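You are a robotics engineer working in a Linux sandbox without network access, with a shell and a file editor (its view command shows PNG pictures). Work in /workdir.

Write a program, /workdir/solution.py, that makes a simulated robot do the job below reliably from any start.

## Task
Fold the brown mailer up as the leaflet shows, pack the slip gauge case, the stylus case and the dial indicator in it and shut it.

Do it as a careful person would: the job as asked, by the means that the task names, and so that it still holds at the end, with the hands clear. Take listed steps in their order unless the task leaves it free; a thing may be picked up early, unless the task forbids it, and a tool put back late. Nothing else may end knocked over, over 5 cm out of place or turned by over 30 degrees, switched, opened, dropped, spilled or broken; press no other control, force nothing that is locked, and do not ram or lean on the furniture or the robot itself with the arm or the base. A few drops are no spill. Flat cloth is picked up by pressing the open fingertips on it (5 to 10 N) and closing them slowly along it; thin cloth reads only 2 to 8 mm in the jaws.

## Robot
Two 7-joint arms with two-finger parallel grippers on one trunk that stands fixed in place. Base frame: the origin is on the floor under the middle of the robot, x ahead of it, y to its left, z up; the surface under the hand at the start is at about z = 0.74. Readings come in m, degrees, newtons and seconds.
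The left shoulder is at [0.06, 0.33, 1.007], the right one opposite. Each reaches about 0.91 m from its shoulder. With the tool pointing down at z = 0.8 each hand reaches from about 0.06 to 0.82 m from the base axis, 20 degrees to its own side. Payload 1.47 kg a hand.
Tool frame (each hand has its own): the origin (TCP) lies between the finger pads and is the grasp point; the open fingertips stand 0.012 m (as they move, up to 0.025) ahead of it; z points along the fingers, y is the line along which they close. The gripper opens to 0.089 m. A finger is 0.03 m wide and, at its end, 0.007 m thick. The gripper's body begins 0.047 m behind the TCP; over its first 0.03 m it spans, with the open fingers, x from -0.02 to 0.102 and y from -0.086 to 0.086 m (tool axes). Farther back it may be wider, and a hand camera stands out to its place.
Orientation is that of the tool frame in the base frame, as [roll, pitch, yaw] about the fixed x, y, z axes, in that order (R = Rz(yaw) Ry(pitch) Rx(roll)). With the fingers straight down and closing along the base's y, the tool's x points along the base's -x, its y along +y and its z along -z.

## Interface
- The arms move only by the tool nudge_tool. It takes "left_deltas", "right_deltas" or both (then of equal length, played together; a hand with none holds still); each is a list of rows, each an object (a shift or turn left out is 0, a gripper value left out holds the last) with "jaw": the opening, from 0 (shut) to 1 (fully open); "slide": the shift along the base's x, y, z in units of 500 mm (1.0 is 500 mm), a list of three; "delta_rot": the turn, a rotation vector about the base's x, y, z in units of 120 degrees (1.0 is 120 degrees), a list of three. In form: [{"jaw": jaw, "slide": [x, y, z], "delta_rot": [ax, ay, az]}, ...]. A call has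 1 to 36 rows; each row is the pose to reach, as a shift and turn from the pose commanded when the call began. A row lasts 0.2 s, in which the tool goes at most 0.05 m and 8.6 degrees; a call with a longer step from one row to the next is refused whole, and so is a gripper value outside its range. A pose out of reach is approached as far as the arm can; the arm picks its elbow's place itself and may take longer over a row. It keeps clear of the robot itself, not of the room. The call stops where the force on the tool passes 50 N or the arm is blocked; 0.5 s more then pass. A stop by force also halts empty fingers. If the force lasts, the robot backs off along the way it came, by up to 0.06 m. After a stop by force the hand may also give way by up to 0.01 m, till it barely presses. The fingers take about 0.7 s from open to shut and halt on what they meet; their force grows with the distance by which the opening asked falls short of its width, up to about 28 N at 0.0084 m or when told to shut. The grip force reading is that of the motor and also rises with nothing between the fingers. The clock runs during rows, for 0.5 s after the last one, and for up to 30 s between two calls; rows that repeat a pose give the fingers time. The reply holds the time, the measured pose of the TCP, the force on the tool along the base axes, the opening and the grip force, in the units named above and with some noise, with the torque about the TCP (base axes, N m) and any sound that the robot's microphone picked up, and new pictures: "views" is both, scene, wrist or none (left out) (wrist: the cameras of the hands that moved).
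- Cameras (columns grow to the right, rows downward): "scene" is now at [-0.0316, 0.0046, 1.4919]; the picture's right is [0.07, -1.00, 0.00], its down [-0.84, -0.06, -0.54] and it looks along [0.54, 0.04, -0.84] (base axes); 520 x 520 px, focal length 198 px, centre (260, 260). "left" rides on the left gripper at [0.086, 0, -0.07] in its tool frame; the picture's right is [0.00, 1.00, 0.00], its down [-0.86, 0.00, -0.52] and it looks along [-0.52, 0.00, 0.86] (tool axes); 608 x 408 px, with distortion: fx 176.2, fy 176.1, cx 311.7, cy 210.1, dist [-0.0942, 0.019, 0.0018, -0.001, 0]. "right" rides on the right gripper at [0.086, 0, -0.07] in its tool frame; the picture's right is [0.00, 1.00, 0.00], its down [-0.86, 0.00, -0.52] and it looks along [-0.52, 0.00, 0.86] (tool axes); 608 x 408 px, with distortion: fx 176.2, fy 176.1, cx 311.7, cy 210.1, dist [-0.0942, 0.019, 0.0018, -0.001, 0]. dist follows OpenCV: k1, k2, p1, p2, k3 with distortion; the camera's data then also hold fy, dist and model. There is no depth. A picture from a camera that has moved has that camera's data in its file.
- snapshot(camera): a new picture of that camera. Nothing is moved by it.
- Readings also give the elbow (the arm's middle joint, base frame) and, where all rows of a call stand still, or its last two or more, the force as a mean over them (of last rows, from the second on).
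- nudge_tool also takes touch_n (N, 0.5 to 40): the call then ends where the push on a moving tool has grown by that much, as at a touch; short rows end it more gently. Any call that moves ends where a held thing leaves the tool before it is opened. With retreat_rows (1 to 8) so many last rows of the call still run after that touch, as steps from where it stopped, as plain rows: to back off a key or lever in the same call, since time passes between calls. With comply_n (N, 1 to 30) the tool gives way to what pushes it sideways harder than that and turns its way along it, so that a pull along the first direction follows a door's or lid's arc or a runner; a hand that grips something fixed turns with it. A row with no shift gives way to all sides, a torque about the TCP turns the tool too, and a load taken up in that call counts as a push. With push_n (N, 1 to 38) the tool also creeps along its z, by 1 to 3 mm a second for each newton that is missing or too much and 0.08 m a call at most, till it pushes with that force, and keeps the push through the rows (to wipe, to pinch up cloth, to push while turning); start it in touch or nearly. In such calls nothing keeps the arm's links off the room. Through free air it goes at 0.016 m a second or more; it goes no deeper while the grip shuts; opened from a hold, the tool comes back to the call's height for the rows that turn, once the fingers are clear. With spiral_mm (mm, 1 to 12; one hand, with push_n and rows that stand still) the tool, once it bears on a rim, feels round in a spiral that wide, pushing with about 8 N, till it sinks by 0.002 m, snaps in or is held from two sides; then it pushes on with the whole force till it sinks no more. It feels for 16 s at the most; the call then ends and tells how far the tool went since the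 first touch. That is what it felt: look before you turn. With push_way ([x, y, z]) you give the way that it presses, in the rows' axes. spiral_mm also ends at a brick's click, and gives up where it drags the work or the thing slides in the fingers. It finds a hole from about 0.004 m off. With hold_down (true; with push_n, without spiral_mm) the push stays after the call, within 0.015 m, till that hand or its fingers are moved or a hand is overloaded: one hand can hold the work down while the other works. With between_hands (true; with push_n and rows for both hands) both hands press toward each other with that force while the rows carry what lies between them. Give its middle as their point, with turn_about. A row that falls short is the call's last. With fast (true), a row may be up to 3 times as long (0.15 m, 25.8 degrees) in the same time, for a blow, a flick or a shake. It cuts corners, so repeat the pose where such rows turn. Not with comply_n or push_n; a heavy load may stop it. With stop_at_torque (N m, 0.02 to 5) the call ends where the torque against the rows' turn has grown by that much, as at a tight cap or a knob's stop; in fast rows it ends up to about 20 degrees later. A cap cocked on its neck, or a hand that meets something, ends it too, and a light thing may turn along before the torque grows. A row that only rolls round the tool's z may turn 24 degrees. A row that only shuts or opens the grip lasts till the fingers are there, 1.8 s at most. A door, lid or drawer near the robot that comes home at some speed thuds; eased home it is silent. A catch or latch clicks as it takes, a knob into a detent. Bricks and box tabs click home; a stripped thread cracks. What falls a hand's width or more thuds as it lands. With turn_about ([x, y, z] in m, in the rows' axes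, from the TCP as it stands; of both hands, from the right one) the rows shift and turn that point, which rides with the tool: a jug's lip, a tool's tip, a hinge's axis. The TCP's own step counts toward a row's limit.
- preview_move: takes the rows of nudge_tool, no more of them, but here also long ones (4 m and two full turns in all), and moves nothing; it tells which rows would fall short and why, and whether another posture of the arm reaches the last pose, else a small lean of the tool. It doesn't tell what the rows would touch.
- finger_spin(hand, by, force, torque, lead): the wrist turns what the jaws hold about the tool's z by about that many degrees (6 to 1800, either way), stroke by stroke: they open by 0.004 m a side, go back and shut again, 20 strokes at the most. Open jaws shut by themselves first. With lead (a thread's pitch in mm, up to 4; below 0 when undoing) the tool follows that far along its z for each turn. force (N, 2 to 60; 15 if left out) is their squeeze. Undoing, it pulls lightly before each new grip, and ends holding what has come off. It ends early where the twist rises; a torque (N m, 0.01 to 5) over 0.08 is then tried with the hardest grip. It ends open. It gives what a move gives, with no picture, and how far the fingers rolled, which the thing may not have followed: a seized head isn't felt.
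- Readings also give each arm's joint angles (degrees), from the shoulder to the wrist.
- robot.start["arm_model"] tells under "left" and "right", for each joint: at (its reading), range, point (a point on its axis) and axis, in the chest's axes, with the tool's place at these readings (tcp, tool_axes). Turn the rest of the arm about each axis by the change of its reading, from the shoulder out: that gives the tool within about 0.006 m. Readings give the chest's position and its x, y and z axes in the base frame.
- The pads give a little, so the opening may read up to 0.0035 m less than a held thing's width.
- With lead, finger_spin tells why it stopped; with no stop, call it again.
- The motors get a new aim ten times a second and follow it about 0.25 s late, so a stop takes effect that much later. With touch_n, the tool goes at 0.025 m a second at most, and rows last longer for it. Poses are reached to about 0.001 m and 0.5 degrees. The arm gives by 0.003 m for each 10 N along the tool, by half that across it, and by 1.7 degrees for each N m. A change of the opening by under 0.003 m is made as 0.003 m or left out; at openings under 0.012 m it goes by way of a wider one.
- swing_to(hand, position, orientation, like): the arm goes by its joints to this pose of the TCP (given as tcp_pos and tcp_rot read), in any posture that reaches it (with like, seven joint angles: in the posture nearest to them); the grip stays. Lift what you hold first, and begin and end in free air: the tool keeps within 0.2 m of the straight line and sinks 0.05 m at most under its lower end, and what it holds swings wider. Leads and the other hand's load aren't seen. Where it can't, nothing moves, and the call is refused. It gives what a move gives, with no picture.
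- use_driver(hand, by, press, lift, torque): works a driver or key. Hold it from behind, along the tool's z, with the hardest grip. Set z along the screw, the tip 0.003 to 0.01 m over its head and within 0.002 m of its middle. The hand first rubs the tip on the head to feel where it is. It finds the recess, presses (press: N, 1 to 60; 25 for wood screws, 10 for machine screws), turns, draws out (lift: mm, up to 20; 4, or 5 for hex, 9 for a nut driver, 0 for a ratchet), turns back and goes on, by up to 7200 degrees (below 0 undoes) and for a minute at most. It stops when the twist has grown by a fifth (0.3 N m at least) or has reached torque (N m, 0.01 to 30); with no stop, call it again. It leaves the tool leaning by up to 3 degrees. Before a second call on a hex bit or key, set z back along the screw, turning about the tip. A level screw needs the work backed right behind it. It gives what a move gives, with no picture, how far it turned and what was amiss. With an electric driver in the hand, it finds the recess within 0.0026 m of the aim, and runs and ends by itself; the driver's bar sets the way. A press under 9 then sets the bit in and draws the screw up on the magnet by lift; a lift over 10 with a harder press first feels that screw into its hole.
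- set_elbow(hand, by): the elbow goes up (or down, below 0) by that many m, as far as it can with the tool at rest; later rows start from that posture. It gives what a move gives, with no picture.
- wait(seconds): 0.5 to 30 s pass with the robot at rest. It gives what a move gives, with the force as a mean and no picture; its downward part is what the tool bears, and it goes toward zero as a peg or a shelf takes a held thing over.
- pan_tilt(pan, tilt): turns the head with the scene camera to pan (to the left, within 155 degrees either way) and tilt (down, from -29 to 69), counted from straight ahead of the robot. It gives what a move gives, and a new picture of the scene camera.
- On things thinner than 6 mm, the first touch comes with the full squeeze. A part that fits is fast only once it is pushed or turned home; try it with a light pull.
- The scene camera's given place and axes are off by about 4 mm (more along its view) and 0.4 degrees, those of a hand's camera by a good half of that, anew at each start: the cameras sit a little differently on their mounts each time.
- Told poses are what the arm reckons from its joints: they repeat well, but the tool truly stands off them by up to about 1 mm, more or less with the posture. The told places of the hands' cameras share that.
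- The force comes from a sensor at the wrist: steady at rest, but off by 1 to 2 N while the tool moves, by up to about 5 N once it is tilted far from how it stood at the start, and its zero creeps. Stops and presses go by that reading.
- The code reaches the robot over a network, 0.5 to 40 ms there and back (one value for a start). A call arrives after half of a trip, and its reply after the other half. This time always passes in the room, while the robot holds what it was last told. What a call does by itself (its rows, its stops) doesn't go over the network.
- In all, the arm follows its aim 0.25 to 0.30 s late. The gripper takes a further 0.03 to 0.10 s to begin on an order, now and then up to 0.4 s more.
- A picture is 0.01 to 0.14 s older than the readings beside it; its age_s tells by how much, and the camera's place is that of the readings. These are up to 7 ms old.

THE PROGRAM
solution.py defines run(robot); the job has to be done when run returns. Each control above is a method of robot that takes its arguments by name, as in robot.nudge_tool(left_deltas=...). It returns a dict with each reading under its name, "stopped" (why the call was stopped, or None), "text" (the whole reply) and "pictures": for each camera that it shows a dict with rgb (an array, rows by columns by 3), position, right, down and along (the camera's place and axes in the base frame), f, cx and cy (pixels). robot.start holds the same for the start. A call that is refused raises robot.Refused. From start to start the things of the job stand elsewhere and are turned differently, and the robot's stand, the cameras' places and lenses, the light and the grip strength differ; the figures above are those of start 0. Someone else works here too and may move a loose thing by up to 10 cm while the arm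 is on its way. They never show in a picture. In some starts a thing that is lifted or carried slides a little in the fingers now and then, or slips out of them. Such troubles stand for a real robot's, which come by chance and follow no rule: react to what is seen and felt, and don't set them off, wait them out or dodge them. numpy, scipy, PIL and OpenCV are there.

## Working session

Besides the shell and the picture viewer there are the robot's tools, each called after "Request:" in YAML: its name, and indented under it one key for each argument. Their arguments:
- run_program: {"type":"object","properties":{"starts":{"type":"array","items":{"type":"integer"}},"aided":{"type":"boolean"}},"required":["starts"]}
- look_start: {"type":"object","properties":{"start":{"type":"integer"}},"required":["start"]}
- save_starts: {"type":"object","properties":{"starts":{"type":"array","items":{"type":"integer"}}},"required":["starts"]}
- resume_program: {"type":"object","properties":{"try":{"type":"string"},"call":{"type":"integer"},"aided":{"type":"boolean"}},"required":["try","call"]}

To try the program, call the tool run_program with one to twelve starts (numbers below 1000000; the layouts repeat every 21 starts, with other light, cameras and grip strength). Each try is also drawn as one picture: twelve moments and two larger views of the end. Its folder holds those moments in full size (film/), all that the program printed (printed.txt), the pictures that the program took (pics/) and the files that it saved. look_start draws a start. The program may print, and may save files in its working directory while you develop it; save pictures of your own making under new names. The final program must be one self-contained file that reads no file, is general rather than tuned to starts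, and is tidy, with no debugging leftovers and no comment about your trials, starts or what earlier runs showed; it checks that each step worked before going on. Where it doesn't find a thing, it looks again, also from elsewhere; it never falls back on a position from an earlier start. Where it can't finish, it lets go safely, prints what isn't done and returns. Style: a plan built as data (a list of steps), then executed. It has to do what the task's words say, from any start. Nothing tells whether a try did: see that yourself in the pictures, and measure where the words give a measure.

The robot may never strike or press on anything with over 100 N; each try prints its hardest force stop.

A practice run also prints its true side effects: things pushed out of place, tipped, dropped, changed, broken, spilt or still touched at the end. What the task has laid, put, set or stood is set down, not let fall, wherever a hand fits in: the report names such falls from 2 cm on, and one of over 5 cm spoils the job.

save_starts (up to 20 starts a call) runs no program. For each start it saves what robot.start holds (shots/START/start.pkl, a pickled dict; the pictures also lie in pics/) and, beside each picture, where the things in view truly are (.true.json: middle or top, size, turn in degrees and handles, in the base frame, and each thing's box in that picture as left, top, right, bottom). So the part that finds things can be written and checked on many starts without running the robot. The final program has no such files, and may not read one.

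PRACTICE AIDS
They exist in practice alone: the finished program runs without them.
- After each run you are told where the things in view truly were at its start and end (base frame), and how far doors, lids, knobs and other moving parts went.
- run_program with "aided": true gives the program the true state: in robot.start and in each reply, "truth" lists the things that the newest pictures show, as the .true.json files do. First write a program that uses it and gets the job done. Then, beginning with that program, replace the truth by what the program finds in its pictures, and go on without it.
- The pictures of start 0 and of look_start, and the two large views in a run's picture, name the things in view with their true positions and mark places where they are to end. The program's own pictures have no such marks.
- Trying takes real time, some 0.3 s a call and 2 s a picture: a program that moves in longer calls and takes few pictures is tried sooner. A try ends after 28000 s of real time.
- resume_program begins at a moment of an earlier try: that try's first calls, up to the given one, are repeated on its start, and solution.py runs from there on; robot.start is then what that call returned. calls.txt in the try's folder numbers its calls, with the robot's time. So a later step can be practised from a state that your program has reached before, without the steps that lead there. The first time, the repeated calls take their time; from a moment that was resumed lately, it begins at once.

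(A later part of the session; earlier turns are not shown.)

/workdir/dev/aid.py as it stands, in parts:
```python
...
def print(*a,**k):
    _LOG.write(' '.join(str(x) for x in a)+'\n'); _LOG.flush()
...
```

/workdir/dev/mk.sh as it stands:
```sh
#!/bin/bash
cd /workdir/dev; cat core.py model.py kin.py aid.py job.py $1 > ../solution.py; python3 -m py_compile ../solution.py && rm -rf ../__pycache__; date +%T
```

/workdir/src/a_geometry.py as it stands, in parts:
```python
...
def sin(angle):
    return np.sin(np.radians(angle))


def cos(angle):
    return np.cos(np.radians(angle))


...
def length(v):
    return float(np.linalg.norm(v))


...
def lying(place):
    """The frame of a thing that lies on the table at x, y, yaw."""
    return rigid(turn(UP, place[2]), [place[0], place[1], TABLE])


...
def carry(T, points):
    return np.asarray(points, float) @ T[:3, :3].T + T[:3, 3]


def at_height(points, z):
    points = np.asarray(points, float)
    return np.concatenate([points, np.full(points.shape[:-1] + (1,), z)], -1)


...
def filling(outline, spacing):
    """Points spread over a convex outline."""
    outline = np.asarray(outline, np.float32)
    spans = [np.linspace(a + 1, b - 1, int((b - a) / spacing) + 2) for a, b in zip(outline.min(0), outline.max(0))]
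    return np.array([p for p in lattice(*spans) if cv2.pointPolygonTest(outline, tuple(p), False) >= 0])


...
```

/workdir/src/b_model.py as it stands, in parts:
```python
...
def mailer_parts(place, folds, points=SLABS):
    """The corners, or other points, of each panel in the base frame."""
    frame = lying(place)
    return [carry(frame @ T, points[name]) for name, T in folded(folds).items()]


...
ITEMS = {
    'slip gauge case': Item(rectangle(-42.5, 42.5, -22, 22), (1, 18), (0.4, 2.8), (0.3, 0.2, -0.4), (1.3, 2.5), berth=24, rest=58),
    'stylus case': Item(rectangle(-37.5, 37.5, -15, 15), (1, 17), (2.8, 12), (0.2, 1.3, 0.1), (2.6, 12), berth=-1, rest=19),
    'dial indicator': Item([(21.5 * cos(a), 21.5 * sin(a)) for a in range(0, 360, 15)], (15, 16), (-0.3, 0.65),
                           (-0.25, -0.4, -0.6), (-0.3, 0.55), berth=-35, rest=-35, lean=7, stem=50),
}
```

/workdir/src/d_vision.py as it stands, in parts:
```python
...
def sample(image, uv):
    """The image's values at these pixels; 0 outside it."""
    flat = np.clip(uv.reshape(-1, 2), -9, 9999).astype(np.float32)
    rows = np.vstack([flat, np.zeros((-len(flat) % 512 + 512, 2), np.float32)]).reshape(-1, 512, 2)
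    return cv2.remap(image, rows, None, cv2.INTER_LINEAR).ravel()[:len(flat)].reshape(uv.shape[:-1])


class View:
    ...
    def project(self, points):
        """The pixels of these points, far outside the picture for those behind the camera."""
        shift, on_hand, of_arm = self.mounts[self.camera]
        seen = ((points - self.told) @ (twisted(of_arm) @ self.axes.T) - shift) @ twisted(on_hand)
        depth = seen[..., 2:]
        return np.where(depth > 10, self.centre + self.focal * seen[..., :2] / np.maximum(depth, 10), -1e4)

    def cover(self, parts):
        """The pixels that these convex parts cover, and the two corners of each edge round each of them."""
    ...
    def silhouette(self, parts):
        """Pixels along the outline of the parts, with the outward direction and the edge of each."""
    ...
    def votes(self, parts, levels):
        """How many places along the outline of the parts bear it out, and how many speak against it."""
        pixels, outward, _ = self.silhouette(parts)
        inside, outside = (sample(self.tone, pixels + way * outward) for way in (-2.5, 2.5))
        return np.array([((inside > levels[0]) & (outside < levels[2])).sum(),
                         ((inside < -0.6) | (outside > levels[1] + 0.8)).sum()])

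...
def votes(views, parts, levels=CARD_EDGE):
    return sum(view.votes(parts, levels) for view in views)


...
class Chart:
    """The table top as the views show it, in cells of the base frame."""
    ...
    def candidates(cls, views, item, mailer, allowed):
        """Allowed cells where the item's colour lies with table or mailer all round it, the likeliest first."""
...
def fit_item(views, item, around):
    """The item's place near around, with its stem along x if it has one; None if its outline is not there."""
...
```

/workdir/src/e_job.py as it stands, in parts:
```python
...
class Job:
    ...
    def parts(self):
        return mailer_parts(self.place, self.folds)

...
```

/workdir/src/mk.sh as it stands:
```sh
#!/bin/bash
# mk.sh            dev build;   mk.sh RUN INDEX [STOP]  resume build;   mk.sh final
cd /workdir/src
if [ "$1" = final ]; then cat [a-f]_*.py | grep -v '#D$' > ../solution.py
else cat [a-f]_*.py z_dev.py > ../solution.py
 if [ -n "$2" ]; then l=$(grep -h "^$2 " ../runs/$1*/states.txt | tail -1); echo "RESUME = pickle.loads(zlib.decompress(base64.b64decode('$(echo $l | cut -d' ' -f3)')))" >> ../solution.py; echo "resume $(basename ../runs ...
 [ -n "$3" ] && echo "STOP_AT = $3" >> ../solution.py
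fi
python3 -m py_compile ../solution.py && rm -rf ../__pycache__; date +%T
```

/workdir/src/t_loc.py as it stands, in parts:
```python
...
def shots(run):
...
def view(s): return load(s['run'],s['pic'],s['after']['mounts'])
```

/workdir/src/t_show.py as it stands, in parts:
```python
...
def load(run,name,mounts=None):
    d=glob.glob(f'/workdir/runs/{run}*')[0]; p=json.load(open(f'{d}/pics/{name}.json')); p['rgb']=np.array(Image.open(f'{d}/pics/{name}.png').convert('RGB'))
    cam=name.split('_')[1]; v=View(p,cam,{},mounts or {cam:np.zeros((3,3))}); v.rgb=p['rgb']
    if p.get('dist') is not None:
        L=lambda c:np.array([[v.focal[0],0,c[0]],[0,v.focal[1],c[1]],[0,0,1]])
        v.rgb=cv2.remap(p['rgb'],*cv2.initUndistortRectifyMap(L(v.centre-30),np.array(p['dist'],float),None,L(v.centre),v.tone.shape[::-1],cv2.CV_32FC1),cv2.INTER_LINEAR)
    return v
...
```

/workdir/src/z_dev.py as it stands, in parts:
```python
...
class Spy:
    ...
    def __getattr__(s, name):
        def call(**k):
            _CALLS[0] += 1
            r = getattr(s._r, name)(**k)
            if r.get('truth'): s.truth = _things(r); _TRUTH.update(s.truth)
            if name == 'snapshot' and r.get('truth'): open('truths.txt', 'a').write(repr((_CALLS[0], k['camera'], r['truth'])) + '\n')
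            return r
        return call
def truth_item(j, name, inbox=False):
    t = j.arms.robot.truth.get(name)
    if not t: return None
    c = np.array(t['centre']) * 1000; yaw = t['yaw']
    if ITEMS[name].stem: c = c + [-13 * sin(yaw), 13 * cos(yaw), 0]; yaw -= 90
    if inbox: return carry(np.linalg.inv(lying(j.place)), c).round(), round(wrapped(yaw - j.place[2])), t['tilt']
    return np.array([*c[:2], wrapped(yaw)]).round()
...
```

```bash
cd /workdir; python3 dev/sum.py 051_start34 19 | grep -E '^19' | cut -c1-220; tail -15 runs/051_start34/calls.txt | cut -c1-200; ls runs/051_start34/film runs/051_start34/pics | tail -22; python3 dev/sum.py 051_start13 19 | grep -E '^19' | cut -c1-220 | head -8
```

```text
19   fit 6 [470.8 -59.4 -90.2   1.8] [0.3 0.3 0.2 0.7] 651 11
19 looked t472 P(470.8,-59.4,-90.2) front wall~89 back wall~89 lid~2 B(-0.4,-0.8,1.0;0) riw=88 
19 SWING left over the wing [ -74.   57.  126.  117.  -44.  101. -161.] [ -72.6   58.1  126.5  116.6  -45.1  101.7 -160.2] 476.5 None
19 SWING right over the wing [ -74.   57.  126.  117.  -44.  101. -161.] [ -72.7   57.9  126.3  116.5  -44.9  101.7 -160. ] 481.7 None
19 over t484 L(-113,61,197)F(3,0,8)w72q[-31,52,89,97,-54,84,-157] R(117,61,192)F(0,0,0)w66q[-54,57,99,109,-57,86,-163] B(-55,-4,8;4)t4 lid=-1 riw=89 rwt=90 
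19 STOP stopped in row 4 (left hand): the force on the tool passed its limit at 54 N (the readings are from after the stop); the commanded pose is now the measured one
19 FAILED , (0, lid, 52, 0, lead), *bite[:4])
19     ~~^^^^^^^^^^^^^^^^^^^^^^^^^^^^^^^^^^^^^^^^^^^^^^^^^^^^^^^^^
19   File "solution.py", line 1323, in go
19     self.arms.move({hand: [self.wing_pinch(hand, *row) for row in rows] for hand in HANDS})
19     ~~~~~~~~~~~~~~^^^^^^^^^^^^^^^^^^^^^^^^^^^^^^^^^^^^^^^^^^^^^^^^^^^^^^^^^^^^^^^^^^^^^^^^^
19   File "solution.py", line 367, in move
19     require('touch_n' in options, stopped)
19     ~~~~~~~^^^^^^^^^^^^^^^^^^^^^^^^^^^^^^^
19   File "solution.py", line 27, in require
19     raise Trouble(complaint)
19 <run_path>.Trouble: stopped in row 4 (left hand): the force on the tool passed its limit at 54 N (the readings are from after the stop); the commanded pose is now the measured one
19 
19 failed t485 L(-100,63,187)F(-0,1,-1)w79q[-31,53,88,99,-55,80,-156] R(117,61,143)F(0,1,-0)w40q[-54,59,94,113,-60,82,-162] B(-55,-10,1;9) riw=89 rwt=90 tf=-36 
19 END real 948
19 
282 470.6 s snapshot
283 471.8 s nudge_tool
284 471.8 s snapshot
285 471.8 s snapshot
286 473.5 s nudge_tool
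287 476.5 s swing_to
288 477.7 s nudge_tool
289 481.7 s swing_to
290 484.0 s nudge_tool
291 485.2 s nudge_tool
292 485.2 s snapshot
293 485.2 s snapshot
294 485.3 s snapshot
295 487.1 s nudge_tool
296 488.2 s nudge_tool
308_right.json
308_right.png
310_left.json
310_left.png
311_right.json
311_right.png
314_left.json
314_left.png
324_left.json
324_left.png
325_right.json
325_right.png
327_left.json
327_left.png
328_right.json
328_right.png
335_scene.json
335_scene.png
336_left.json
336_left.png
337_right.json
337_right.png
19   fit 6 [476.5 -58.9 -90.    1.2] [0.3 0.3 0.2 0.6] 624 13
19 looked t501 P(476.5,-58.9,-90.0) front wall~89 back wall~89 lid~1 B(1.1,-1.5,1.0;-0) 
19 SWING left over the wing [ -73.   57.  126.  116.  -44.  101. -161.] [ -72.4   57.7  126.   116.   -44.5  102.1 -160.3] 506.2 None
19 SWING right over the wing [ -73.   57.  126.  116.  -44.  101. -161.] [ -72.2   57.7  126.   116.1  -44.7  102.2 -160.2] 509.2 None
19 over t512 L(-117,62,191)F(-0,0,0)w66q[-30,53,88,96,-54,85,-157] R(117,62,191)F(0,0,0)w66q[-52,57,98,107,-56,87,-164] B(1,-2,1;-0) 
19 bitten t514 L(-116,53,147)F(-1,0,-0)w22q[-31,54,86,101,-56,80,-155] R(116,52,147)F(0,-0,0)w22q[-53,60,95,112,-60,83,-162] B(5,0,2;-1) llw=18 rlw=16 
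19 pinched t516 L(-107,40,146)F(-3,1,-0)w3q[-31,55,87,103,-56,80,-153] R(108,39,147)F(3,-0,0)w3q[-54,59,96,114,-59,83,-160] B(0,3,1;-4) llw=54 rlw=45 
19   fit 6 [483.5 -58.3 -93.8   3.7  53.1  44.5] [0.5 0.5 0.4 0.6 2.8 1.8] 287 41
```

View /workdir/runs/051_start34/film.png

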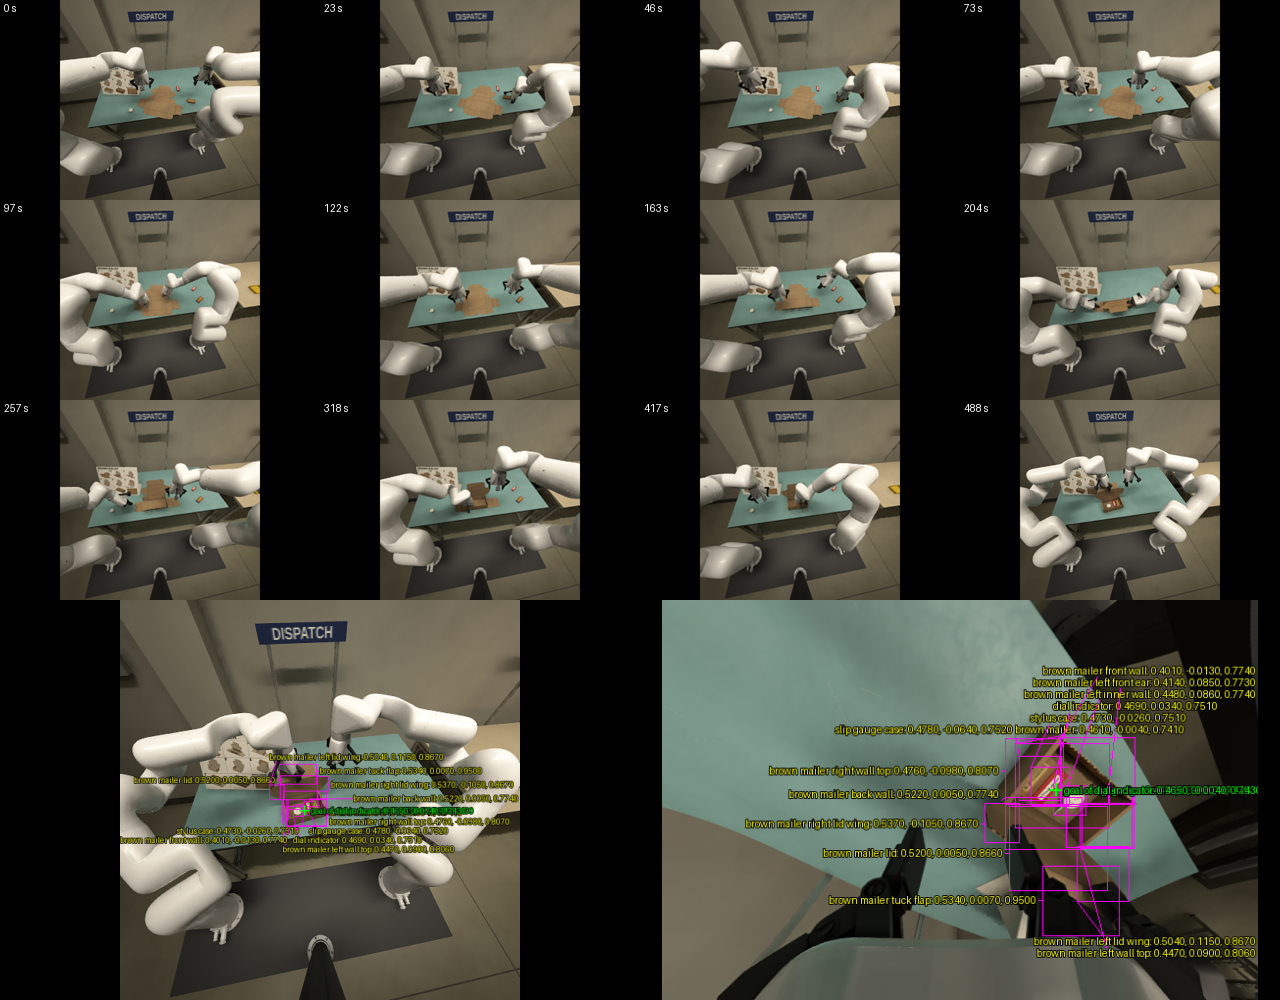

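```bash
cd /workdir/src; python3 - <<'E'
s=open('z_dev.py').read()
s=s.replace("""            return r
        return call""","""            try: _trace(name, r, s.truth)
            except Exception: pass
            return r
        return call""")
s=s.replace("def truth_item(","""def _trace(name, r, th):
    g = lambda n: '-' if n not in th else ','.join(f'{x * 1000:.0f}' for x in th[n]['centre']) + f";{th[n]['yaw']:.0f}" + (f"t{th[n]['tilt']}" if th[n]['tilt'] else '')
    h = lambda k: ','.join(f'{x * 1000:.0f}' for x in r[k + '_tcp_pos']) + ' F' + ','.join(f'{x:.0f}' for x in r[k + '_contact_force'])
    if name != 'snapshot': open('trace.txt', 'a').write(f"{_CALLS[0]} {name[:5]} t{r['t']:.1f} B{g('brown mailer')} L{h('left')} R{h('right')} | " + ' '.join(g(n) for n in ITEMS) + '\\n')
def truth_item(""",1)
open('z_dev.py','w').write(s)
E
./mk.sh 051_start34 19 20; grep -n "^28[0-9]" ../runs/051_start34/calls.txt | head -3
```

```text
resume 051_start34 call 282
15:20:48
280:280 470.5 s nudge_tool
281:281 470.5 s snapshot
282:282 470.6 s snapshot
```

Request:
resume_program:
  try: "051_start34"
  call: 282
  aided: true

```text
start 34: the program ran to its end; ended at 492 s after 13 calls; force stops 1, the hardest at 73 N; side effects: gauge mailer flap is still touched; picture: runs/052_start34/film.png
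truly, at the start (base frame, m): brown mailer middle [0.443, -0.08, 0.741], turned -112.0 degrees; slip gauge case middle [0.448, -0.427, 0.749], turned 70.0 degrees; brown mailer inside top [0.447, -0.081, 0.743], turned -112.0 degrees; stylus case middle [0.651, -0.335, 0.748], turned 172.0 degrees; dial indicator middle [0.432, 0.229, 0.748], turned -171.0 degrees; brown mailer left outer wall middle [0.493, 0.042, 0.741], turned to 0.0 degrees (shut 90.0, open 0.0); brown mailer left wall top middle [0.506, 0.075, 0.741], turned to 0.0 degrees (shut 90.0, open 0.0); brown mailer left front ear middle [0.404, 0.069, 0.741], turned to -0.0 degrees (shut 90.0, open 0.0); brown mailer left inner wall middle [0.52, 0.107, 0.741], turned to 0.0 degrees (shut 90.0, open 0.0); brown mailer left back ear middle [0.576, -0.001, 0.741], turned to 0.0 degrees (shut 90.0, open 0.0); brown mailer front wall middle [0.357, -0.044, 0.741], turned to 0.0 degrees (shut 90.0, open 0.0); brown mailer right inner wall middle [0.367, -0.267, 0.741], turned to 0.0 degrees (shut 90.0, open 0.0); brown mailer back wall middle [0.531, -0.115, 0.741], turned to -0.0 degrees (shut 90.0, open 0.0); brown mailer right back ear middle [0.483, -0.228, 0.741], turned to 0.0 degrees (shut 90.0, open 0.0); brown mailer right lid wing middle [0.575, -0.253, 0.741], turned to 0.0 degrees (shut 90.0, open 0.0); brown mailer right wall top middle [0.38, -0.234, 0.741], turned to 0.0 degrees (shut 90.0, open 0.0)
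truly, at the end (base frame, m): brown mailer middle [0.455, 0.018, 0.742], turned -79.0 degrees; slip gauge case middle [0.471, -0.047, 0.752], turned -170.0 degrees; brown mailer inside top [0.459, 0.018, 0.743], turned -79.0 degrees; stylus case middle [0.464, -0.01, 0.751], turned 9.0 degrees; dial indicator middle [0.461, 0.05, 0.751], turned 99.0 degrees; brown mailer tuck flap middle [0.529, 0.031, 0.955], turned to -1.1 degrees (shut 90.0, open 0.0); brown mailer lid middle [0.521, 0.03, 0.866], turned to -4.9 degrees (shut 90.0, open 0.0); brown mailer right lid wing middle [0.541, -0.08, 0.867], turned to -0.7 degrees (shut 90.0, open 0.0); brown mailer left lid wing middle [0.501, 0.139, 0.867], turned to -1.2 degrees (shut 90.0, open 0.0); brown mailer right wall top middle [0.473, -0.076, 0.807], turned to 90.1 degrees (shut 90.0, open 0.0); brown mailer right outer wall middle [0.473, -0.079, 0.774], turned to 89.6 degrees (shut 90.0, open 0.0); brown mailer right inner wall middle [0.472, -0.072, 0.774], turned to 89.3 degrees (shut 90.0, open 0.0); brown mailer back wall middle [0.516, 0.029, 0.774], turned to 90.0 degrees (shut 90.0, open 0.0); brown mailer left wall top middle [0.438, 0.111, 0.806], turned to 91.5 degrees (shut 90.0, open 0.0); brown mailer left back ear middle [0.471, 0.117, 0.773], turned to 89.5 degrees (shut 90.0, open 0.0); brown mailer left inner wall middle [0.438, 0.107, 0.774], turned to 87.9 degrees (shut 90.0, open 0.0)
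truly, parts that move: brown mailer left outer wall turns from 90 (shut) to 0 (open) degrees: 0 at the start, -0.1 to 90.4 on the way, 89.6 at the end; brown mailer left wall top turns from 90 (shut) to 0 (open) degrees: 0 at the start, -0.7 to 98.5 on the way, 91.5 at the end; brown mailer left front ear turns from 90 (shut) to 0 (open) degrees: -0 at the start, -1.3 to 172 on the way, 89.5 at the end; brown mailer left inner wall turns from 90 (shut) to 0 (open) degrees: 0 at the start, 0 to 108.7 on the way, 87.9 at the end; brown mailer left back ear turns from 90 (shut) to 0 (open) degrees: 0 at the start, -5.9 to 172 on the way, 89.5 at the end; brown mailer front wall turns from 90 (shut) to 0 (open) degrees: 0 at the start, 0 to 135.2 on the way, 89.9 at the end; brown mailer right inner wall turns from 90 (shut) to 0 (open) degrees: 0 at the start, 0 to 109.4 on the way, 89.3 at the end; brown mailer back wall turns from 90 (shut) to 0 (open) degrees: -0 at the start, -0 to 90.1 on the way, 90 at the end
Could not fold the wings in: stopped in row 3 (left hand): the force on the tool passed its limit at 73 N (the readings are from after the stop); the commanded pose is now the measured one.
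Not done: fold the wings in; take hold of the tuck flap; fold the tuck flap; shut the lid.
```

```bash
cd /workdir; cat runs/052*/trace.txt | cut -c1-150 | head -14; grep -E "hover|parked|FAILED|Trouble|items|seen" runs/051_start5/log.txt | cut -c1-190 | head -40
```

```text
283 nudge t471.6 B470,-59,741;-90 L411,87,932 F-0,-0,0 R410,-204,932 F0,-0,0 | 475,-118,752;-180 475,-80,751;0 481,-24,751;89
286 nudge t473.6 B470,-59,741;-90 L411,86,1030 F0,0,-0 R410,-204,932 F0,-0,0 | 475,-118,752;-180 475,-80,751;0 481,-24,751;89
287 swing t476.7 B470,-59,741;-90 L420,220,1070 F0,-0,0 R410,-204,932 F-0,-0,0 | 475,-118,752;-180 475,-80,751;0 481,-24,751;89
288 nudge t477.9 B470,-59,741;-90 L420,220,1070 F0,0,0 R410,-204,1030 F0,-0,0 | 475,-118,752;-180 475,-80,751;0 481,-24,751;89
289 swing t481.8 B455,3,741;-79 L420,220,1070 F0,0,0 R420,-221,1070 F-0,-0,0 | 473,-56,752;-170 465,-18,751;11 460,40,751;100
290 nudge t484.1 B453,21,742;-78 L532,55,957 F-0,-0,10 R531,-176,952 F-0,-0,1 | 471,-43,752;-169 463,-6,752;11 458,53,751;101
291 nudge t485.2 B454,20,741;-79 L542,55,957 F1,1,4 R532,-177,923 F1,-1,-1 | 471,-44,752;-169 464,-7,751;10 459,52,751;100
295 nudge t491.7 B455,18,742;-79 L544,56,968 F0,5,18 R532,-176,925 F0,-0,0 | 471,-47,752;-170 464,-10,751;9 461,50,751;99
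  items {'slip': array([ 455., -162.,   19.]), 'styl': array([379., -51.,  28.]), 'dial': array([639., 430., 330.])}
seen t10 P(531.8,61.9,-71.7)  B(1.2,0.9,1.0;-0)  
  items {'slip': array([ 455., -161.,   18.]), 'styl': array([379., -52.,  27.]), 'dial': array([636., 433., 330.])}
  hover slip gauge case [ 455. -161.   18.] [ 453.1 -160.6   18.5] [ 455. -161. -162.] [ 16.   2.   7. 141.  -1.  33.   6.]
parked t28 L(-179,-6,227)F(-0,0,0)w89 R(499,-231,73)F(0,0,0)w52 B(1,1,1;-0)  
seen t31 P(532.0,61.6,-71.8)  B(0.8,0.8,1.0;-0)  
  items {'slip': array([ 469., -486.,  -57.]), 'styl': array([380., -52.,  28.]), 'dial': array([772., 334.,  24.])}
  hover dial indicator [772. 334.  24.] [777.  337.5 339. ] [643. 429. -29.] [   6.   40.   -6.   88.   -5.   38. -150.]
  hover dial indicator [777. 337. 339.] None [643. 429. -29.] [ 15.  42. -22.  87.  32.  42. -43.]
  items {'dial': array([638., 429., 330.])}
  hover dial indicator [638. 429. 330.] [639.1 430.8 330. ] [643. 429. -29.] [ 15.  32. -30. 101.  24.  50. -56.]
parked t63 L(-319,261,73)F(-0,-0,0)w52 R(233,-195,317)F(-0,0,0)w88 B(1,1,1;-0)  
seen t65 P(531.6,61.7,-71.7)  B(1.1,1.1,1.0;-0)  
  items {'slip': array([ 469., -486.,  -57.]), 'styl': array([379., -52.,  27.]), 'dial': array([771., 335.,  21.])}
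  hover dial indicator [771. 335.  21.] [777.8 339.  351. ] [ 679.  444. -124.] [   4.   40.   -4.   88.   -6.   38. -153.]
  hover dial indicator [778. 339. 351.] None [ 679.  444. -124.] [ 17.  41. -23.  90.  30.  37. -29.]
  items {'dial': array([677., 445., 237.])}
  hover dial indicator [677. 445. 237.] [679.7 443.8 234. ] [ 679.  444. -124.] [  12.   38.  -27.   90.   16.   51. -141.]
parked t94 L(-317,261,74)F(-0,-0,0)w52 R(233,-195,317)F(0,0,0)w88 B(1,1,1;-0)  
seen t97 P(531.5,61.5,-71.7)  B(0.9,1.2,1.0;-0)  
  items {'slip': array([ 469., -486.,  -57.]), 'styl': array([379., -52.,  27.]), 'dial': array([771., 333.,  69.])}
  hover dial indicator [771. 333.  69.] None [ 680.  445. -124.] [  15.   53.  -22.   63.   13.   64. -116.]
  items {'dial': array([678., 445., 237.])}
  hover dial indicator [678. 445. 237.] [679.2 444.3 237. ] [ 680.  445. -124.] [  12.   38.  -27.   91.   16.   51. -142.]
parked t119 L(-318,262,74)F(0,-0,-0)w52 R(233,-195,317)F(0,0,0)w88 B(1,1,1;-0)  
seen t122 P(531.8,61.7,-71.7)  B(1.1,0.9,1.0;-0)  
  items {'slip': array([ 469., -486.,  -57.]), 'styl': array([379., -52.,  27.]), 'dial': array([771., 334.,  21.])}
  hover dial indicator [771. 334.  21.] [777.3 338.7  99. ] [ 681.  447. -126.] [  16.   41.  -19.   88.    8.   37. -162.]
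FAILED }, **options)
    raise Trouble(complaint)
<run_path>.Trouble: the left hand fell short by 25 mm and 5 degrees
FAILED f} mm and {askew:.0f} degrees')
    raise Trouble(complaint)
<run_path>.Trouble: the left hand fell short by 88 mm and 0 degrees
FAILED ^^^^^^^^^^^^^^^^^^^^^^^^^^^^^^^^^^^^^^^^^^^^^^^^^^^^^^^^^^^^^^^^^^
    raise Trouble(complaint)
<run_path>.Trouble: the left hand fell short by 22 mm and 0 degrees
seen t141 P(532.3,61.6,-71.7)  B(0.8,0.5,1.0;-0)  
  items {'slip': array([ 469., -486.,  -57.]), 'styl': array([380., -52.,  27.]), 'dial': array([800., 337.,  18.])}
  hover dial indicator [800. 337.  18.] None [ 681.  447. -126.] [ 22.  42. -27.  89.  19.  37.   9.]
```

```bash
cd /workdir; ls runs/051_start5/pics | grep png | head -20 | tr '\n' ' '; cat src/t_show.py src/t_loc.py; python3 - <<'E'
from PIL import Image
import glob
fs=sorted(glob.glob('/workdir/runs/051_start5/pics/*left.png'))[:6]
print(fs)
ims=[Image.open(f) for f in fs[1:5]]
W=Image.new('RGB',(1216,816))
for i,m in enumerate(ims): W.paste(m,((i%2)*608,(i//2)*408))
W.save('/tmp/o.png')
E
```

```text
000_left.png 000_right.png 000_scene.png 006_scene.png 007_left.png 008_right.png 011_left.png 012_right.png 015_right.png 026_left.png 027_right.png 029_left.png 032_left.png 036_scene.png 037_left.png 038_right.png 040_left.png 052_left.png 053_right.png 055_left.png """t_show.py RUN x y yaw 'folds' pic [pic..]: overlay of votes"""
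import json,sys,glob
from PIL import Image
for f in ('a_geometry','b_model','d_vision'): exec(open('/workdir/src/'+f+'.py').read())
def load(run,name,mounts=None):
    d=glob.glob(f'/workdir/runs/{run}*')[0]; p=json.load(open(f'{d}/pics/{name}.json')); p['rgb']=np.array(Image.open(f'{d}/pics/{name}.png').convert('RGB'))
    cam=name.split('_')[1]; v=View(p,cam,{},mounts or {cam:np.zeros((3,3))}); v.rgb=p['rgb']
    if p.get('dist') is not None:
        L=lambda c:np.array([[v.focal[0],0,c[0]],[0,v.focal[1],c[1]],[0,0,1]])
        v.rgb=cv2.remap(p['rgb'],*cv2.initUndistortRectifyMap(L(v.centre-30),np.array(p['dist'],float),None,L(v.centre),v.tone.shape[::-1],cv2.CV_32FC1),cv2.INTER_LINEAR)
    return v
def overlay(v,parts,levels=CARD_EDGE,k=2,pad=30):
    px,out,_=v.silhouette(parts); i,o=(sample(v.tone,px+w*out) for w in(-2.5,2.5))
    im=cv2.resize(v.rgb,None,fx=k,fy=k,interpolation=cv2.INTER_CUBIC)
    for p,a,b in zip(px,i,o):
        c=(0,255,0) if a>levels[0] and b<levels[2] else (255,0,0) if a<-.6 else (255,0,255) if b>levels[1]+.8 else (255,255,0)
        cv2.circle(im,tuple(np.round((p+.5)*k-.5).astype(int).tolist()),1,c,-1)
    lo=np.maximum(px.min(0)-pad,0).astype(int)*k; hi=(px.max(0)+pad).astype(int)*k
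    return im[lo[1]:hi[1],lo[0]:hi[0]]
def sheet(ims,path='/tmp/o.png'):
    h=max(i.shape[0] for i in ims); Image.fromarray(np.hstack([np.pad(i,((0,h-i.shape[0]),(0,4),(0,0))) for i in ims])).save(path)
if __name__=='__main__':
    parts=mailer_parts([float(x) for x in sys.argv[2:5]],eval(sys.argv[5]))
    sheet([overlay(load(sys.argv[1],n),parts) for n in sys.argv[6:]])
"""shots(run): the snapshots of a try with truth; helpers for offline fits"""
import re,ast,os,pickle,zlib,base64
exec(open('/workdir/src/t_show.py').read().split("if __name__")[0])
np.set_printoptions(precision=1,suppress=True,linewidth=200)
def shots(run):
    d=glob.glob(f'/workdir/runs/{run}*')[0]
    pics=sorted(os.path.basename(p)[:-4] for p in glob.glob(d+'/pics/*.png') if not os.path.basename(p).startswith('000'))
    T=[ast.literal_eval(l) for l in open(d+'/truths.txt')]
    S=[pickle.loads(zlib.decompress(base64.b64decode(l.split()[2]))) for l in open(d+'/states.txt')]
    out=[]
    for (call,cam,truth),pic in zip(T,pics):
        assert pic.endswith(cam),(pic,cam)
        s=[x for x in S if x['call']<call][-1]; nxt=([x for x in S if x['call']>=call]+[s])[0]
        th={x['name']:x for x in truth}; m=th.get('brown mailer')
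        folds={n[13:].replace('lid wing','wing').replace('tuck flap','tuck'):t['now'] for n,t in th.items() if 'now' in t}
        out.append(dict(call=call,cam=cam,pic=pic,step=s['index'],job=s['job'],after=nxt['job'],th=th,folds=folds,place=m and np.array([m['centre'][0]*1000,m['centre'][1]*1000,m['yaw']]),run=run))
    return out
def view(s): return load(s['run'],s['pic'],s['after']['mounts'])
['/workdir/runs/051_start5/pics/000_left.png', '/workdir/runs/051_start5/pics/007_left.png', '/workdir/runs/051_start5/pics/011_left.png', '/workdir/runs/051_start5/pics/026_left.png', '/workdir/runs/051_start5/pics/029_left.png', '/workdir/runs/051_start5/pics/032_left.png']
```

View /tmp/o.png

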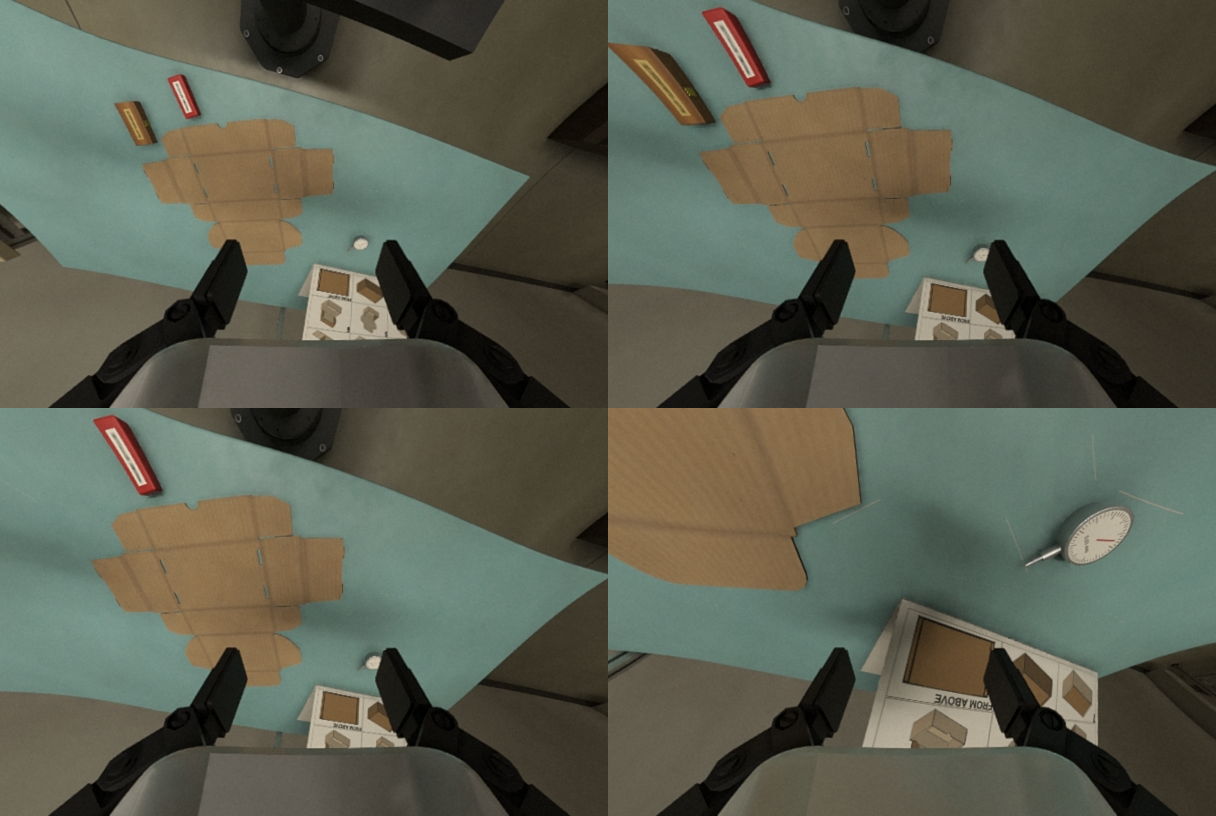

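```bash
cd /workdir; for r in runs/047* runs/051*; do echo "$(basename $r): $(grep -E '^(hold|push|arc) t' $r/log.txt | grep -E '^(push|arc)' | sed -E 's/ t[0-9]+//; s/w0//g' | head -2 | tr '\n' '|' | cut -c1-200)"; done
```

```text
047_start11: push L(-30,-136,0)F(-1,-12,5) R(-16,49,4)F(2,0,21) B(-2,6,1;0)  |arc L(-29,-87,60)F(0,-0,-0) R(-16,53,4)F(2,4,23) B(-2,10,1;-1) fw=28 |
047_start12: push L(-30,-137,1)F(-1,-11,5) R(-16,48,5)F(2,1,21) B(-2,4,1;-0)  |arc L(-30,-89,63)F(-3,-6,6) R(-16,53,5)F(1,6,21) B(-2,9,1;-0) fw=70 |
047_start13: 
047_start14: push L(-31,-136,0)F(-1,-11,5) R(-16,49,4)F(2,0,21) B(-1,5,1;0)  |arc L(-30,-89,62)F(-1,-6,6) R(-16,53,4)F(1,5,21) B(-1,10,1;-1) fw=68 |
047_start2: push L(-29,-136,0)F(-3,-11,4) R(-17,49,4)F(2,1,20) B(-2,6,1;-0)  |arc L(-29,-88,60)F(-1,0,-0) R(-17,52,4)F(1,5,22) B(-2,10,1;-1) fw=29 |
047_start21: push L(-31,-135,0)F(-1,-10,2) R(-16,49,4)F(2,1,22) B(-1,6,1;-0)  |arc L(-30,-87,62)F(-2,-5,6) R(-16,52,5)F(1,6,22) B(-0,10,1;-1) fw=70 |
047_start3: push L(-29,-138,1)F(-2,-12,8) R(-16,48,4)F(2,0,21) B(-3,4,1;0)  |arc L(-30,-90,62)F(-3,-6,7) R(-16,53,4)F(1,6,21) B(-2,10,1;-1) fw=68 |
047_start34: push L(-30,-138,0)F(-2,-12,6) R(-16,47,4)F(2,1,20) B(-1,3,1;-0)  |
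047_start5: 
047_start7: push L(-30,-137,0)F(-2,-12,6) R(-16,47,5)F(2,1,20) B(0,5,1;0)  |arc L(-30,-88,59)F(-0,0,0) R(-15,51,5)F(2,5,22) B(-1,9,1;-1) fw=30 |
047_start8: push L(-30,-134,0)F(-2,-11,5) R(-16,49,3)F(1,2,20) B(-0,8,1;-0)  |arc L(-30,-84,60)F(0,0,-0) R(-16,53,4)F(1,6,22) B(-0,12,1;-1) fw=29 |
047_start9: push L(-30,-137,0)F(-2,-11,6) R(-16,47,5)F(2,0,20) B(-2,3,1;-0)  |arc L(-30,-90,62)F(-3,-6,7) R(-16,52,5)F(2,5,21) B(-3,9,1;-1) fw=68 |
051_start12: push L(-30,-136,1)F(-1,-11,6) R(-17,48,5)F(2,0,21) B(-3,4,1;0)  |arc L(-30,-88,62)F(-3,-6,8) R(-16,53,5)F(2,6,21) B(-3,11,1;-1) fw=67 |
051_start13: push L(-30,-136,0)F(-1,-9,2) R(-16,49,4)F(2,2,20) B(-0,6,1;-0)  |arc L(-29,-87,62)F(0,1,0) R(-16,52,4)F(0,5,22) B(-0,9,1;-0) fw=32 |
051_start14: push L(-30,-135,1)F(-2,-12,6) R(-16,49,4)F(2,1,21) B(-2,6,1;-0)  |arc L(-30,-72,45)F(0,0,0) R(-16,53,4)F(2,4,23) B(-3,13,1;-0) fw=8 |
051_start15: push L(-30,-136,1)F(-2,-12,6) R(-16,48,5)F(1,1,22) B(-2,5,1;-1)  |arc L(-30,-71,44)F(-0,0,0) R(-16,53,5)F(2,4,23) B(-2,12,1;-2) fw=6 |
051_start16: push L(-30,-136,0)F(-2,-12,4) R(-17,49,4)F(3,2,21) B(-1,6,1;0)  |arc L(-31,-87,59)F(-0,-0,-0) R(-16,53,4)F(1,6,21) B(-1,9,1;-1) fw=29 |
051_start19: push L(-30,-136,0)F(-1,-11,5) R(-17,48,4)F(2,1,20) B(-2,5,1;0)  |push L(-30,-138,0)F(-2,-11,7) R(-16,47,4)F(3,-2,22) B(-1,3,1;1)  |
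051_start2: push L(-31,-137,-0)F(-3,-12,6) R(-16,48,5)F(2,2,21) B(-2,5,1;-0)  |arc L(-31,-89,62)F(-3,-6,6) R(-15,52,4)F(2,5,22) B(-2,10,1;-1) fw=69 |
051_start34: push L(-30,-137,0)F(-1,-11,4) R(-16,48,4)F(1,1,21) B(-1,5,1;-0)  |arc L(-31,-86,60)F(0,0,0) R(-15,53,5)F(1,6,21) B(-1,9,1;-0) fw=30 |
051_start5: 
051_start9: push L(-30,-137,0)F(-3,-11,5) R(-17,47,5)F(2,0,21) B(-3,5,1;-0)  |arc L(-30,-71,44)F(-0,-0,0) R(-16,51,5)F(2,4,22) B(-3,11,1;-1) fw=4 |
```

```bash
cd /workdir/src; cat > t_ring.py <<'E'
exec(open('/workdir/src/t_loc.py').read())
def dbg(*a): pass
def tr(th,name):
    t=th.get(name)
    if not t: return None
    c=np.array(t['centre'])*1000; y=t['yaw']
    return c[:2]+([-13*sin(y),13*cos(y)] if ITEMS[name].stem else 0)
def foreign(v,item,place,mailer):
    o=item.outline
    if not item.stem:
        o=o+np.sign(o)*16; o=np.vstack([np.linspace(a,b,10) for a,b in zip(o,np.roll(o,1,0))])
    else: o=o*(37/21.5)
    uv=v.project(carry(lying(place),at_height(o,8)))
    return ((sample(v.tone,uv)>-0.5)&(sample(v.bright,uv)>60)&(sample(v.cover(mailer)[0],uv)<0.5)).mean()
res=[]
for run in sys.argv[1:]:
    S=shots(run); known={}
    for s in S[:60] if 'start5' in run else S:
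        for n in ITEMS:
            if tr(s['th'],n) is not None: known[n]=tr(s['th'],n)
        if s['step']>1 or s['place'] is None: continue
        v=view(s); m=mailer_parts(s['place'],{})
        for n,item in ITEMS.items():
            for a in Chart.candidates([v],item,m,1):
                p=fit_item([v],item,a)
                if p is None or n not in known: continue
                ag,ags=votes([v],item.parts(p),item.edge)
                res.append((n[:4],length(p[:2]-known[n])<15,foreign(v,item,p,m),ag/max(1,len(v.silhouette(item.parts(p))[0])),run[4:],s['pic'],p.round()))
for n in ('slip','styl','dial'):
    T=[r for r in res if r[0]==n and r[1]]; F=[r for r in res if r[0]==n and not r[1]]
    print(n,'true',len(T),np.percentile([r[2] for r in T],[50,90,97,100])*100,'agree',np.percentile([r[3] for r in T],[0,3,10,50])*100,'false',len(F))
    for r in sorted(F,key=lambda r:r[2])[:7]: print('   ',round(r[2],2),round(r[3],2),*r[4:])
E
timeout 550 python3 t_ring.py 051_start5 051_start13 051_start16 051_start2 051_start14 051_start12 051_start34 > /tmp/r1.txt 2>&1 &
timeout 550 python3 t_ring.py $(ls ../runs | grep ^047 | grep -vE 'start(5|13|1|2|3)$') > /tmp/r2.txt 2>&1; wait; cat /tmp/r1.txt /tmp/r2.txt
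```

```text
Traceback (most recent call last):
  File "/workdir/src/t_ring.py", line 17, in <module>
    S=shots(run); known={}
  File "<string>", line 12, in shots
AssertionError: ('1009_left', 'scene')
slip true 121 [ 0.  15.  18.5 30. ] agree [36.4 58.5 65.7 89.1] false 17
    0.0 0.75 start12 006_scene [ 480. -217.  -26.]
    0.0 0.65 start12 019_scene [ 478. -219.  -39.]
    0.0 0.45 start21 006_scene [ 575. -231.   26.]
    0.0 0.83 start34 037_scene [ 548. -338.  -13.]
    0.0 0.39 start34 042_right [ 344. -247.   78.]
    0.0 0.82 start7 006_scene [ 679. -270.  -73.]
    0.0 0.58 start8 006_scene [ 531. -197.  -25.]
styl true 156 [ 0.  12.5 15.9 17.5] agree [ 35.1  69.   87.2 100. ] false 1
    0.18 1.0 start9 006_scene [ 691. -262.   87.]
dial true 78 [ 4.2  4.2  8.3 20.8] agree [61.4 71.3 83.8 94.1] false 130
    0.0 0.53 start7 040_right [ 626. -692.  117.]
    0.0 0.38 start8 040_right [ 793. -635.  318.]
    0.0 0.29 start9 051_left [569. 754.  15.]
    0.17 0.75 start21 022_right [ 600. -237.  354.]
    0.17 0.43 start21 040_right [ 445. -458.  348.]
    0.21 0.71 start11 006_scene [ 687. -300.  333.]
    0.21 0.64 start12 016_right [ 379. -254.   12.]
```

```bash
cd /workdir/src; sed -i "s/pics=sorted(os.path.basename(p)\[:-4\] for p in glob.glob(d+'\/pics\/\*.png') if not os.path.basename(p).startswith('000'))/pics=sorted((os.path.basename(p)[:-4] for p in glob.glob(d+'\/pics\/*.png') if not os.path.basename(p).startswith('000')),key=lambda n:int(n.split('_')[0]))/; s/d=glob.glob(f'\/workdir\/runs\/{run}\*')\[0\]/d=sorted(glob.glob(f'\/workdir\/runs\/{run}*'))[0]/" t_loc.py t_show.py
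python3 - <<'E'
s=open('t_ring.py').read()
s=s.replace("run[4:],s['pic'],p.round()))","run[4:],s['pic'],p.round(),own(v,item,p)))")
s=s.replace("res=[]","""def own(v,item,p):
    uv=v.project(carry(lying(p),at_height(filling(item.outline,4),item.top))); t=sample(v.tone,uv)
    return ((t>item.tones[0])&(t<item.tones[1])&(sample(v.bright,uv)>45)).mean()
res=[]""")
s=s[:s.index("for n in ('slip'")]+"pickle.dump(res,open('/tmp/ring_%s.pkl'%sys.argv[1][:3],'wb'))\n"
open('t_ring.py','w').write(s)
E
timeout 570 python3 t_ring.py 051_start5 051_start13 051_start16 051_start2 051_start14 051_start12 051_start34 051_start15 051_start19 > /tmp/r1.txt 2>&1 &
timeout 570 python3 t_ring.py $(ls ../runs | grep ^047 | grep -vE 'start(5|13)$') > /tmp/r2.txt 2>&1; wait; cat /tmp/r1.txt /tmp/r2.txt
cat > /tmp/ana.py <<'E'
import pickle,numpy as np
np.set_printoptions(precision=0,suppress=True)
res=pickle.load(open('/tmp/ring_047.pkl','rb'))+pickle.load(open('/tmp/ring_051.pkl','rb'))
for n in ('slip','styl','dial'):
  for cam in ('scene','hand'):
    R=[r for r in res if r[0]==n and (('scene' in r[5])==(cam=='scene'))]
    T=[r for r in R if r[1]]; F=[r for r in R if not r[1]]
    print(n,cam,'true',len(T),'foreign',np.percentile([r[2] for r in T],[50,90,97,100])*100,'own',np.percentile([r[7] for r in T],[0,3,10,50])*100,'false',len(F))
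    P=[r for r in F if r[2]<.25 and r[7]>.45]; print('   pass',len(P), 'true lost',sum(not(r[2]<.25 and r[7]>.45) for r in T))
    for r in P[:6]: print('   ',round(r[2],2),round(r[3],2),*r[4:7],round(r[7],2))
E
python3 /tmp/ana.py
```

```text
slip scene true 48 foreign [ 0. 12. 18. 25.] own [70. 74. 79. 88.] false 24
   pass 24 true lost 1
    0.05 0.87 start11 006_scene [ 658. -302.    8.] 0.71
    0.0 0.75 start12 006_scene [ 480. -217.  -26.] 0.61
    0.0 0.65 start12 019_scene [ 478. -219.  -39.] 0.62
    0.02 0.56 start14 006_scene [ 447. -285.  -44.] 0.47
    0.05 0.83 start2 006_scene [ 610. -389.   34.] 0.62
    0.12 0.67 start2 006_scene [ 608. -389.   30.] 0.62
slip hand true 298 foreign [ 0. 15. 18. 30.] own [18. 54. 58. 90.] false 16
   pass 8 true lost 6
    0.18 0.52 start21 008_right [ 412. -267.   -8.] 0.73
    0.12 0.31 start34 034_right [529.  78. -41.] 0.97
    0.0 0.39 start34 042_right [ 344. -247.   78.] 0.75
    0.1 0.53 start9 007_left [ 700. -261.  107.] 0.46
    0.0 0.31 start13 045_left [513. 121. -25.] 0.98
    0.08 0.51 start16 008_left [ 713. -173.  -69.] 0.48
styl scene true 34 foreign [ 0. 17. 23. 35.] own [ 4.  5.  8. 14.] false 1
   pass 0 true lost 34
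styl hand true 351 foreign [ 0. 12. 15. 22.] own [ 9. 18. 25. 39.] false 2
   pass 0 true lost 316
dial scene true 28 foreign [ 0.  5.  9. 12.] own [87. 91. 94. 98.] false 48
   pass 3 true lost 0
    0.21 0.71 start11 006_scene [ 687. -300.  333.] 0.49
    0.17 0.67 start5 105_scene [ 673. -351.  219.] 0.9
    0.17 0.78 start5 111_scene [ 677. -353.  108.] 0.92
dial hand true 192 foreign [ 4.  4. 17. 21.] own [38. 59. 95. 98.] false 330
   pass 18 true lost 3
    0.21 0.64 start12 016_right [ 379. -254.   12.] 0.52
    0.17 0.43 start21 040_right [ 445. -458.  348.] 0.66
    0.0 0.34 start3 042_left [265. 143. 165.] 0.63
    0.21 0.74 start34 034_right [428. 232. 300.] 0.99
    0.0 0.38 start8 040_right [ 793. -635.  318.] 0.96
    0.0 0.29 start9 051_left [569. 754.  15.] 1.0
```

```bash
cd /workdir; python3 - <<'E'
import pickle,numpy as np
res=pickle.load(open('/tmp/ring_051.pkl','rb'))
print(sorted(round(r[2],2) for r in res if r[0]=='dial' and r[4]=='start5' and np.hypot(r[6][0]-775,r[6][1]-336)<30))
res+=pickle.load(open('/tmp/ring_047.pkl','rb'))
print(np.histogram([r[2] for r in res if r[0]=='dial' and not r[1]],np.arange(0,.8,.05))[0])
E
python3 dev/sum.py 051_start9 16 | grep -E '^16' | grep -vE '^16 +(File|~|\^|self|raise|require|step|hand,|$)' | cut -c1-200 | head -24; awk '$2>412 && $2<458' runs/051_start9/calls.txt | awk '{printf "%s:%s:%s ", $1,$2,substr($4,1,5)}'
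```

```text
[np.float64(0.29), np.float64(0.29), np.float64(0.29), np.float64(0.29), np.float64(0.29), np.float64(0.33), np.float64(0.33), np.float64(0.33), np.float64(0.38), np.float64(0.38), np.float64(0.38), np.float64(0.38), np.float64(0.38), np.float64(0.38), np.float64(0.38), np.float64(0.38), np.float64(0.38), np.float64(0.38), np.float64(0.38), np.float64(0.38), np.float64(0.38), np.float64(0.38), np.float64(0.38), np.float64(0.38), np.float64(0.42), np.float64(0.42), np.float64(0.42), np.float64(0.42), np.float64(0.42), np.float64(0.42), np.float64(0.42)]
[ 10   2   5   6   5  38  43 104  79  17  30  32   4   0   3]
16   fit 1 [494.7 -10.9 -90. ] [0.3 0.3 0.2] 563 5
16 looked t403 P(494.7,-10.9,-90.0) front wall~89 back wall~89 lid~3 B(-0.9,-1.7,1.0;0) riw=88 
16   inbox [-72. -30. -57.] -0.14
16   hover slip gauge case [ 486. -479.  -57.] [ 486.5 -480.2  -54.2] [ 484. -478.  -55.] [  -4.    4.  -14.  139.  -11.   30. -131.]
16 gripped t414 L(-289,-40,199)F(0,-0,0)w89 R(469,-7,4)F(1,-0,-0)w44 B(-1,-2,1;0) 
16 STOP stopped in row 15 (right hand): the held thing left the tool; the commanded pose is now the measured one
16 FAILED lean), held(item.berth, y, 26, item.lean), step=30)
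16     return self.arms.move({hand: points}, **options)
16 <run_path>.Trouble: the slip gauge case slipped out of the fingers
16 failed t417 L(-289,-40,199)F(-0,0,0)w89q[10,-13,-3,133,-1,59,-137] R(118,-6,87)F(1,0,-1)w0q[14,5,12,135,-10,31,-145] B(-1,-2,1;0) riw=88 
16 SWING left elbow up [  16.  -20.    1.  120.    0.   80. -148.] [  16.7  -19.9    0.3  120.     0.1   79.9 -148.1] 422.7 None
16 SWING right elbow up [  16.  -20.    1.  120.    0.   80. -148.] [  15.8  -19.9    1.1  120.     0.4   79.8 -148.5] 425.7 None
16   fit 1 [494.9 -10.4 -90. ] [0.3 0.4 0.2] 517 59
16 looked t428 P(494.9,-10.4,-90.0) front wall~89 back wall~89 lid~3 B(-0.4,-1.9,1.0;0) fw=89 riw=88 
16   inbox [-71. -31. -60.] -0.14
16   hover slip gauge case [ 484. -129.    0.] None [ 480. -182.    0.] [  20.    6.    7.  136.  -11.   30. -144.]
16   items {'slip': array([ 481., -181.,    0.])}
16   hover slip gauge case [ 481. -181.    0.] [ 480.9 -182.5   -0.9] [ 480. -182.    0.] [ 11.  13.   7. 122.   2.  54.  16.]
16 gripped t447 L(-231,-75,318)F(0,0,0)w89 R(172,-14,4)F(-0,-0,3)w44 B(1,-4,1;1) riw=88 
16 inside t456 L(-230,-76,318)F(0,0,0)w89q[17,-20,-0,120,-0,80,-148] R(21,12,53)F(13,-3,42)w44q[7,22,28,121,-24,33,-128] B(-83,-63,12;-34)t10 lid=17 riw=88 
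16 set t456 L(-230,-75,318)F(0,0,0)w89 R(20,14,57)F(3,-2,9)w44 B(-87,-65,7;-31)t5 riw=88 
16   astray right [-1.6 -1.2 -4.3] 0.6 0.9 459.7
16   fit 1 [500.5 -16.6 -89.2] [7.3 4.3 3.1] 34 582
16   fit 5 [ 474.    90.5 -122.3] [2.  1.4 0.8] 58 438
254:413.7:nudge 255:417.2:nudge 256:417.2:snaps 257:417.2:snaps 258:417.3:snaps 259:419.5:nudge 260:420.6:nudge 261:421.6:nudge 262:422.7:swing 263:423.8:nudge 264:425.7:swing 265:427.5:nudge 266:427.5:snaps 267:427.6:snaps 268:429.9:nudge 269:432.4:nudge 270:432.4:snaps 271:434.4:nudge 272:437.0:nudge 273:437.0:snaps 274:437.1:snaps 275:437.1:snaps 276:442.9:nudge 277:443.0:snaps 278:444.0:nudge 279:445.3:nudge 280:447.0:nudge 281:454.8:nudge 282:455.5:nudge 283:456.5:nudge 
```

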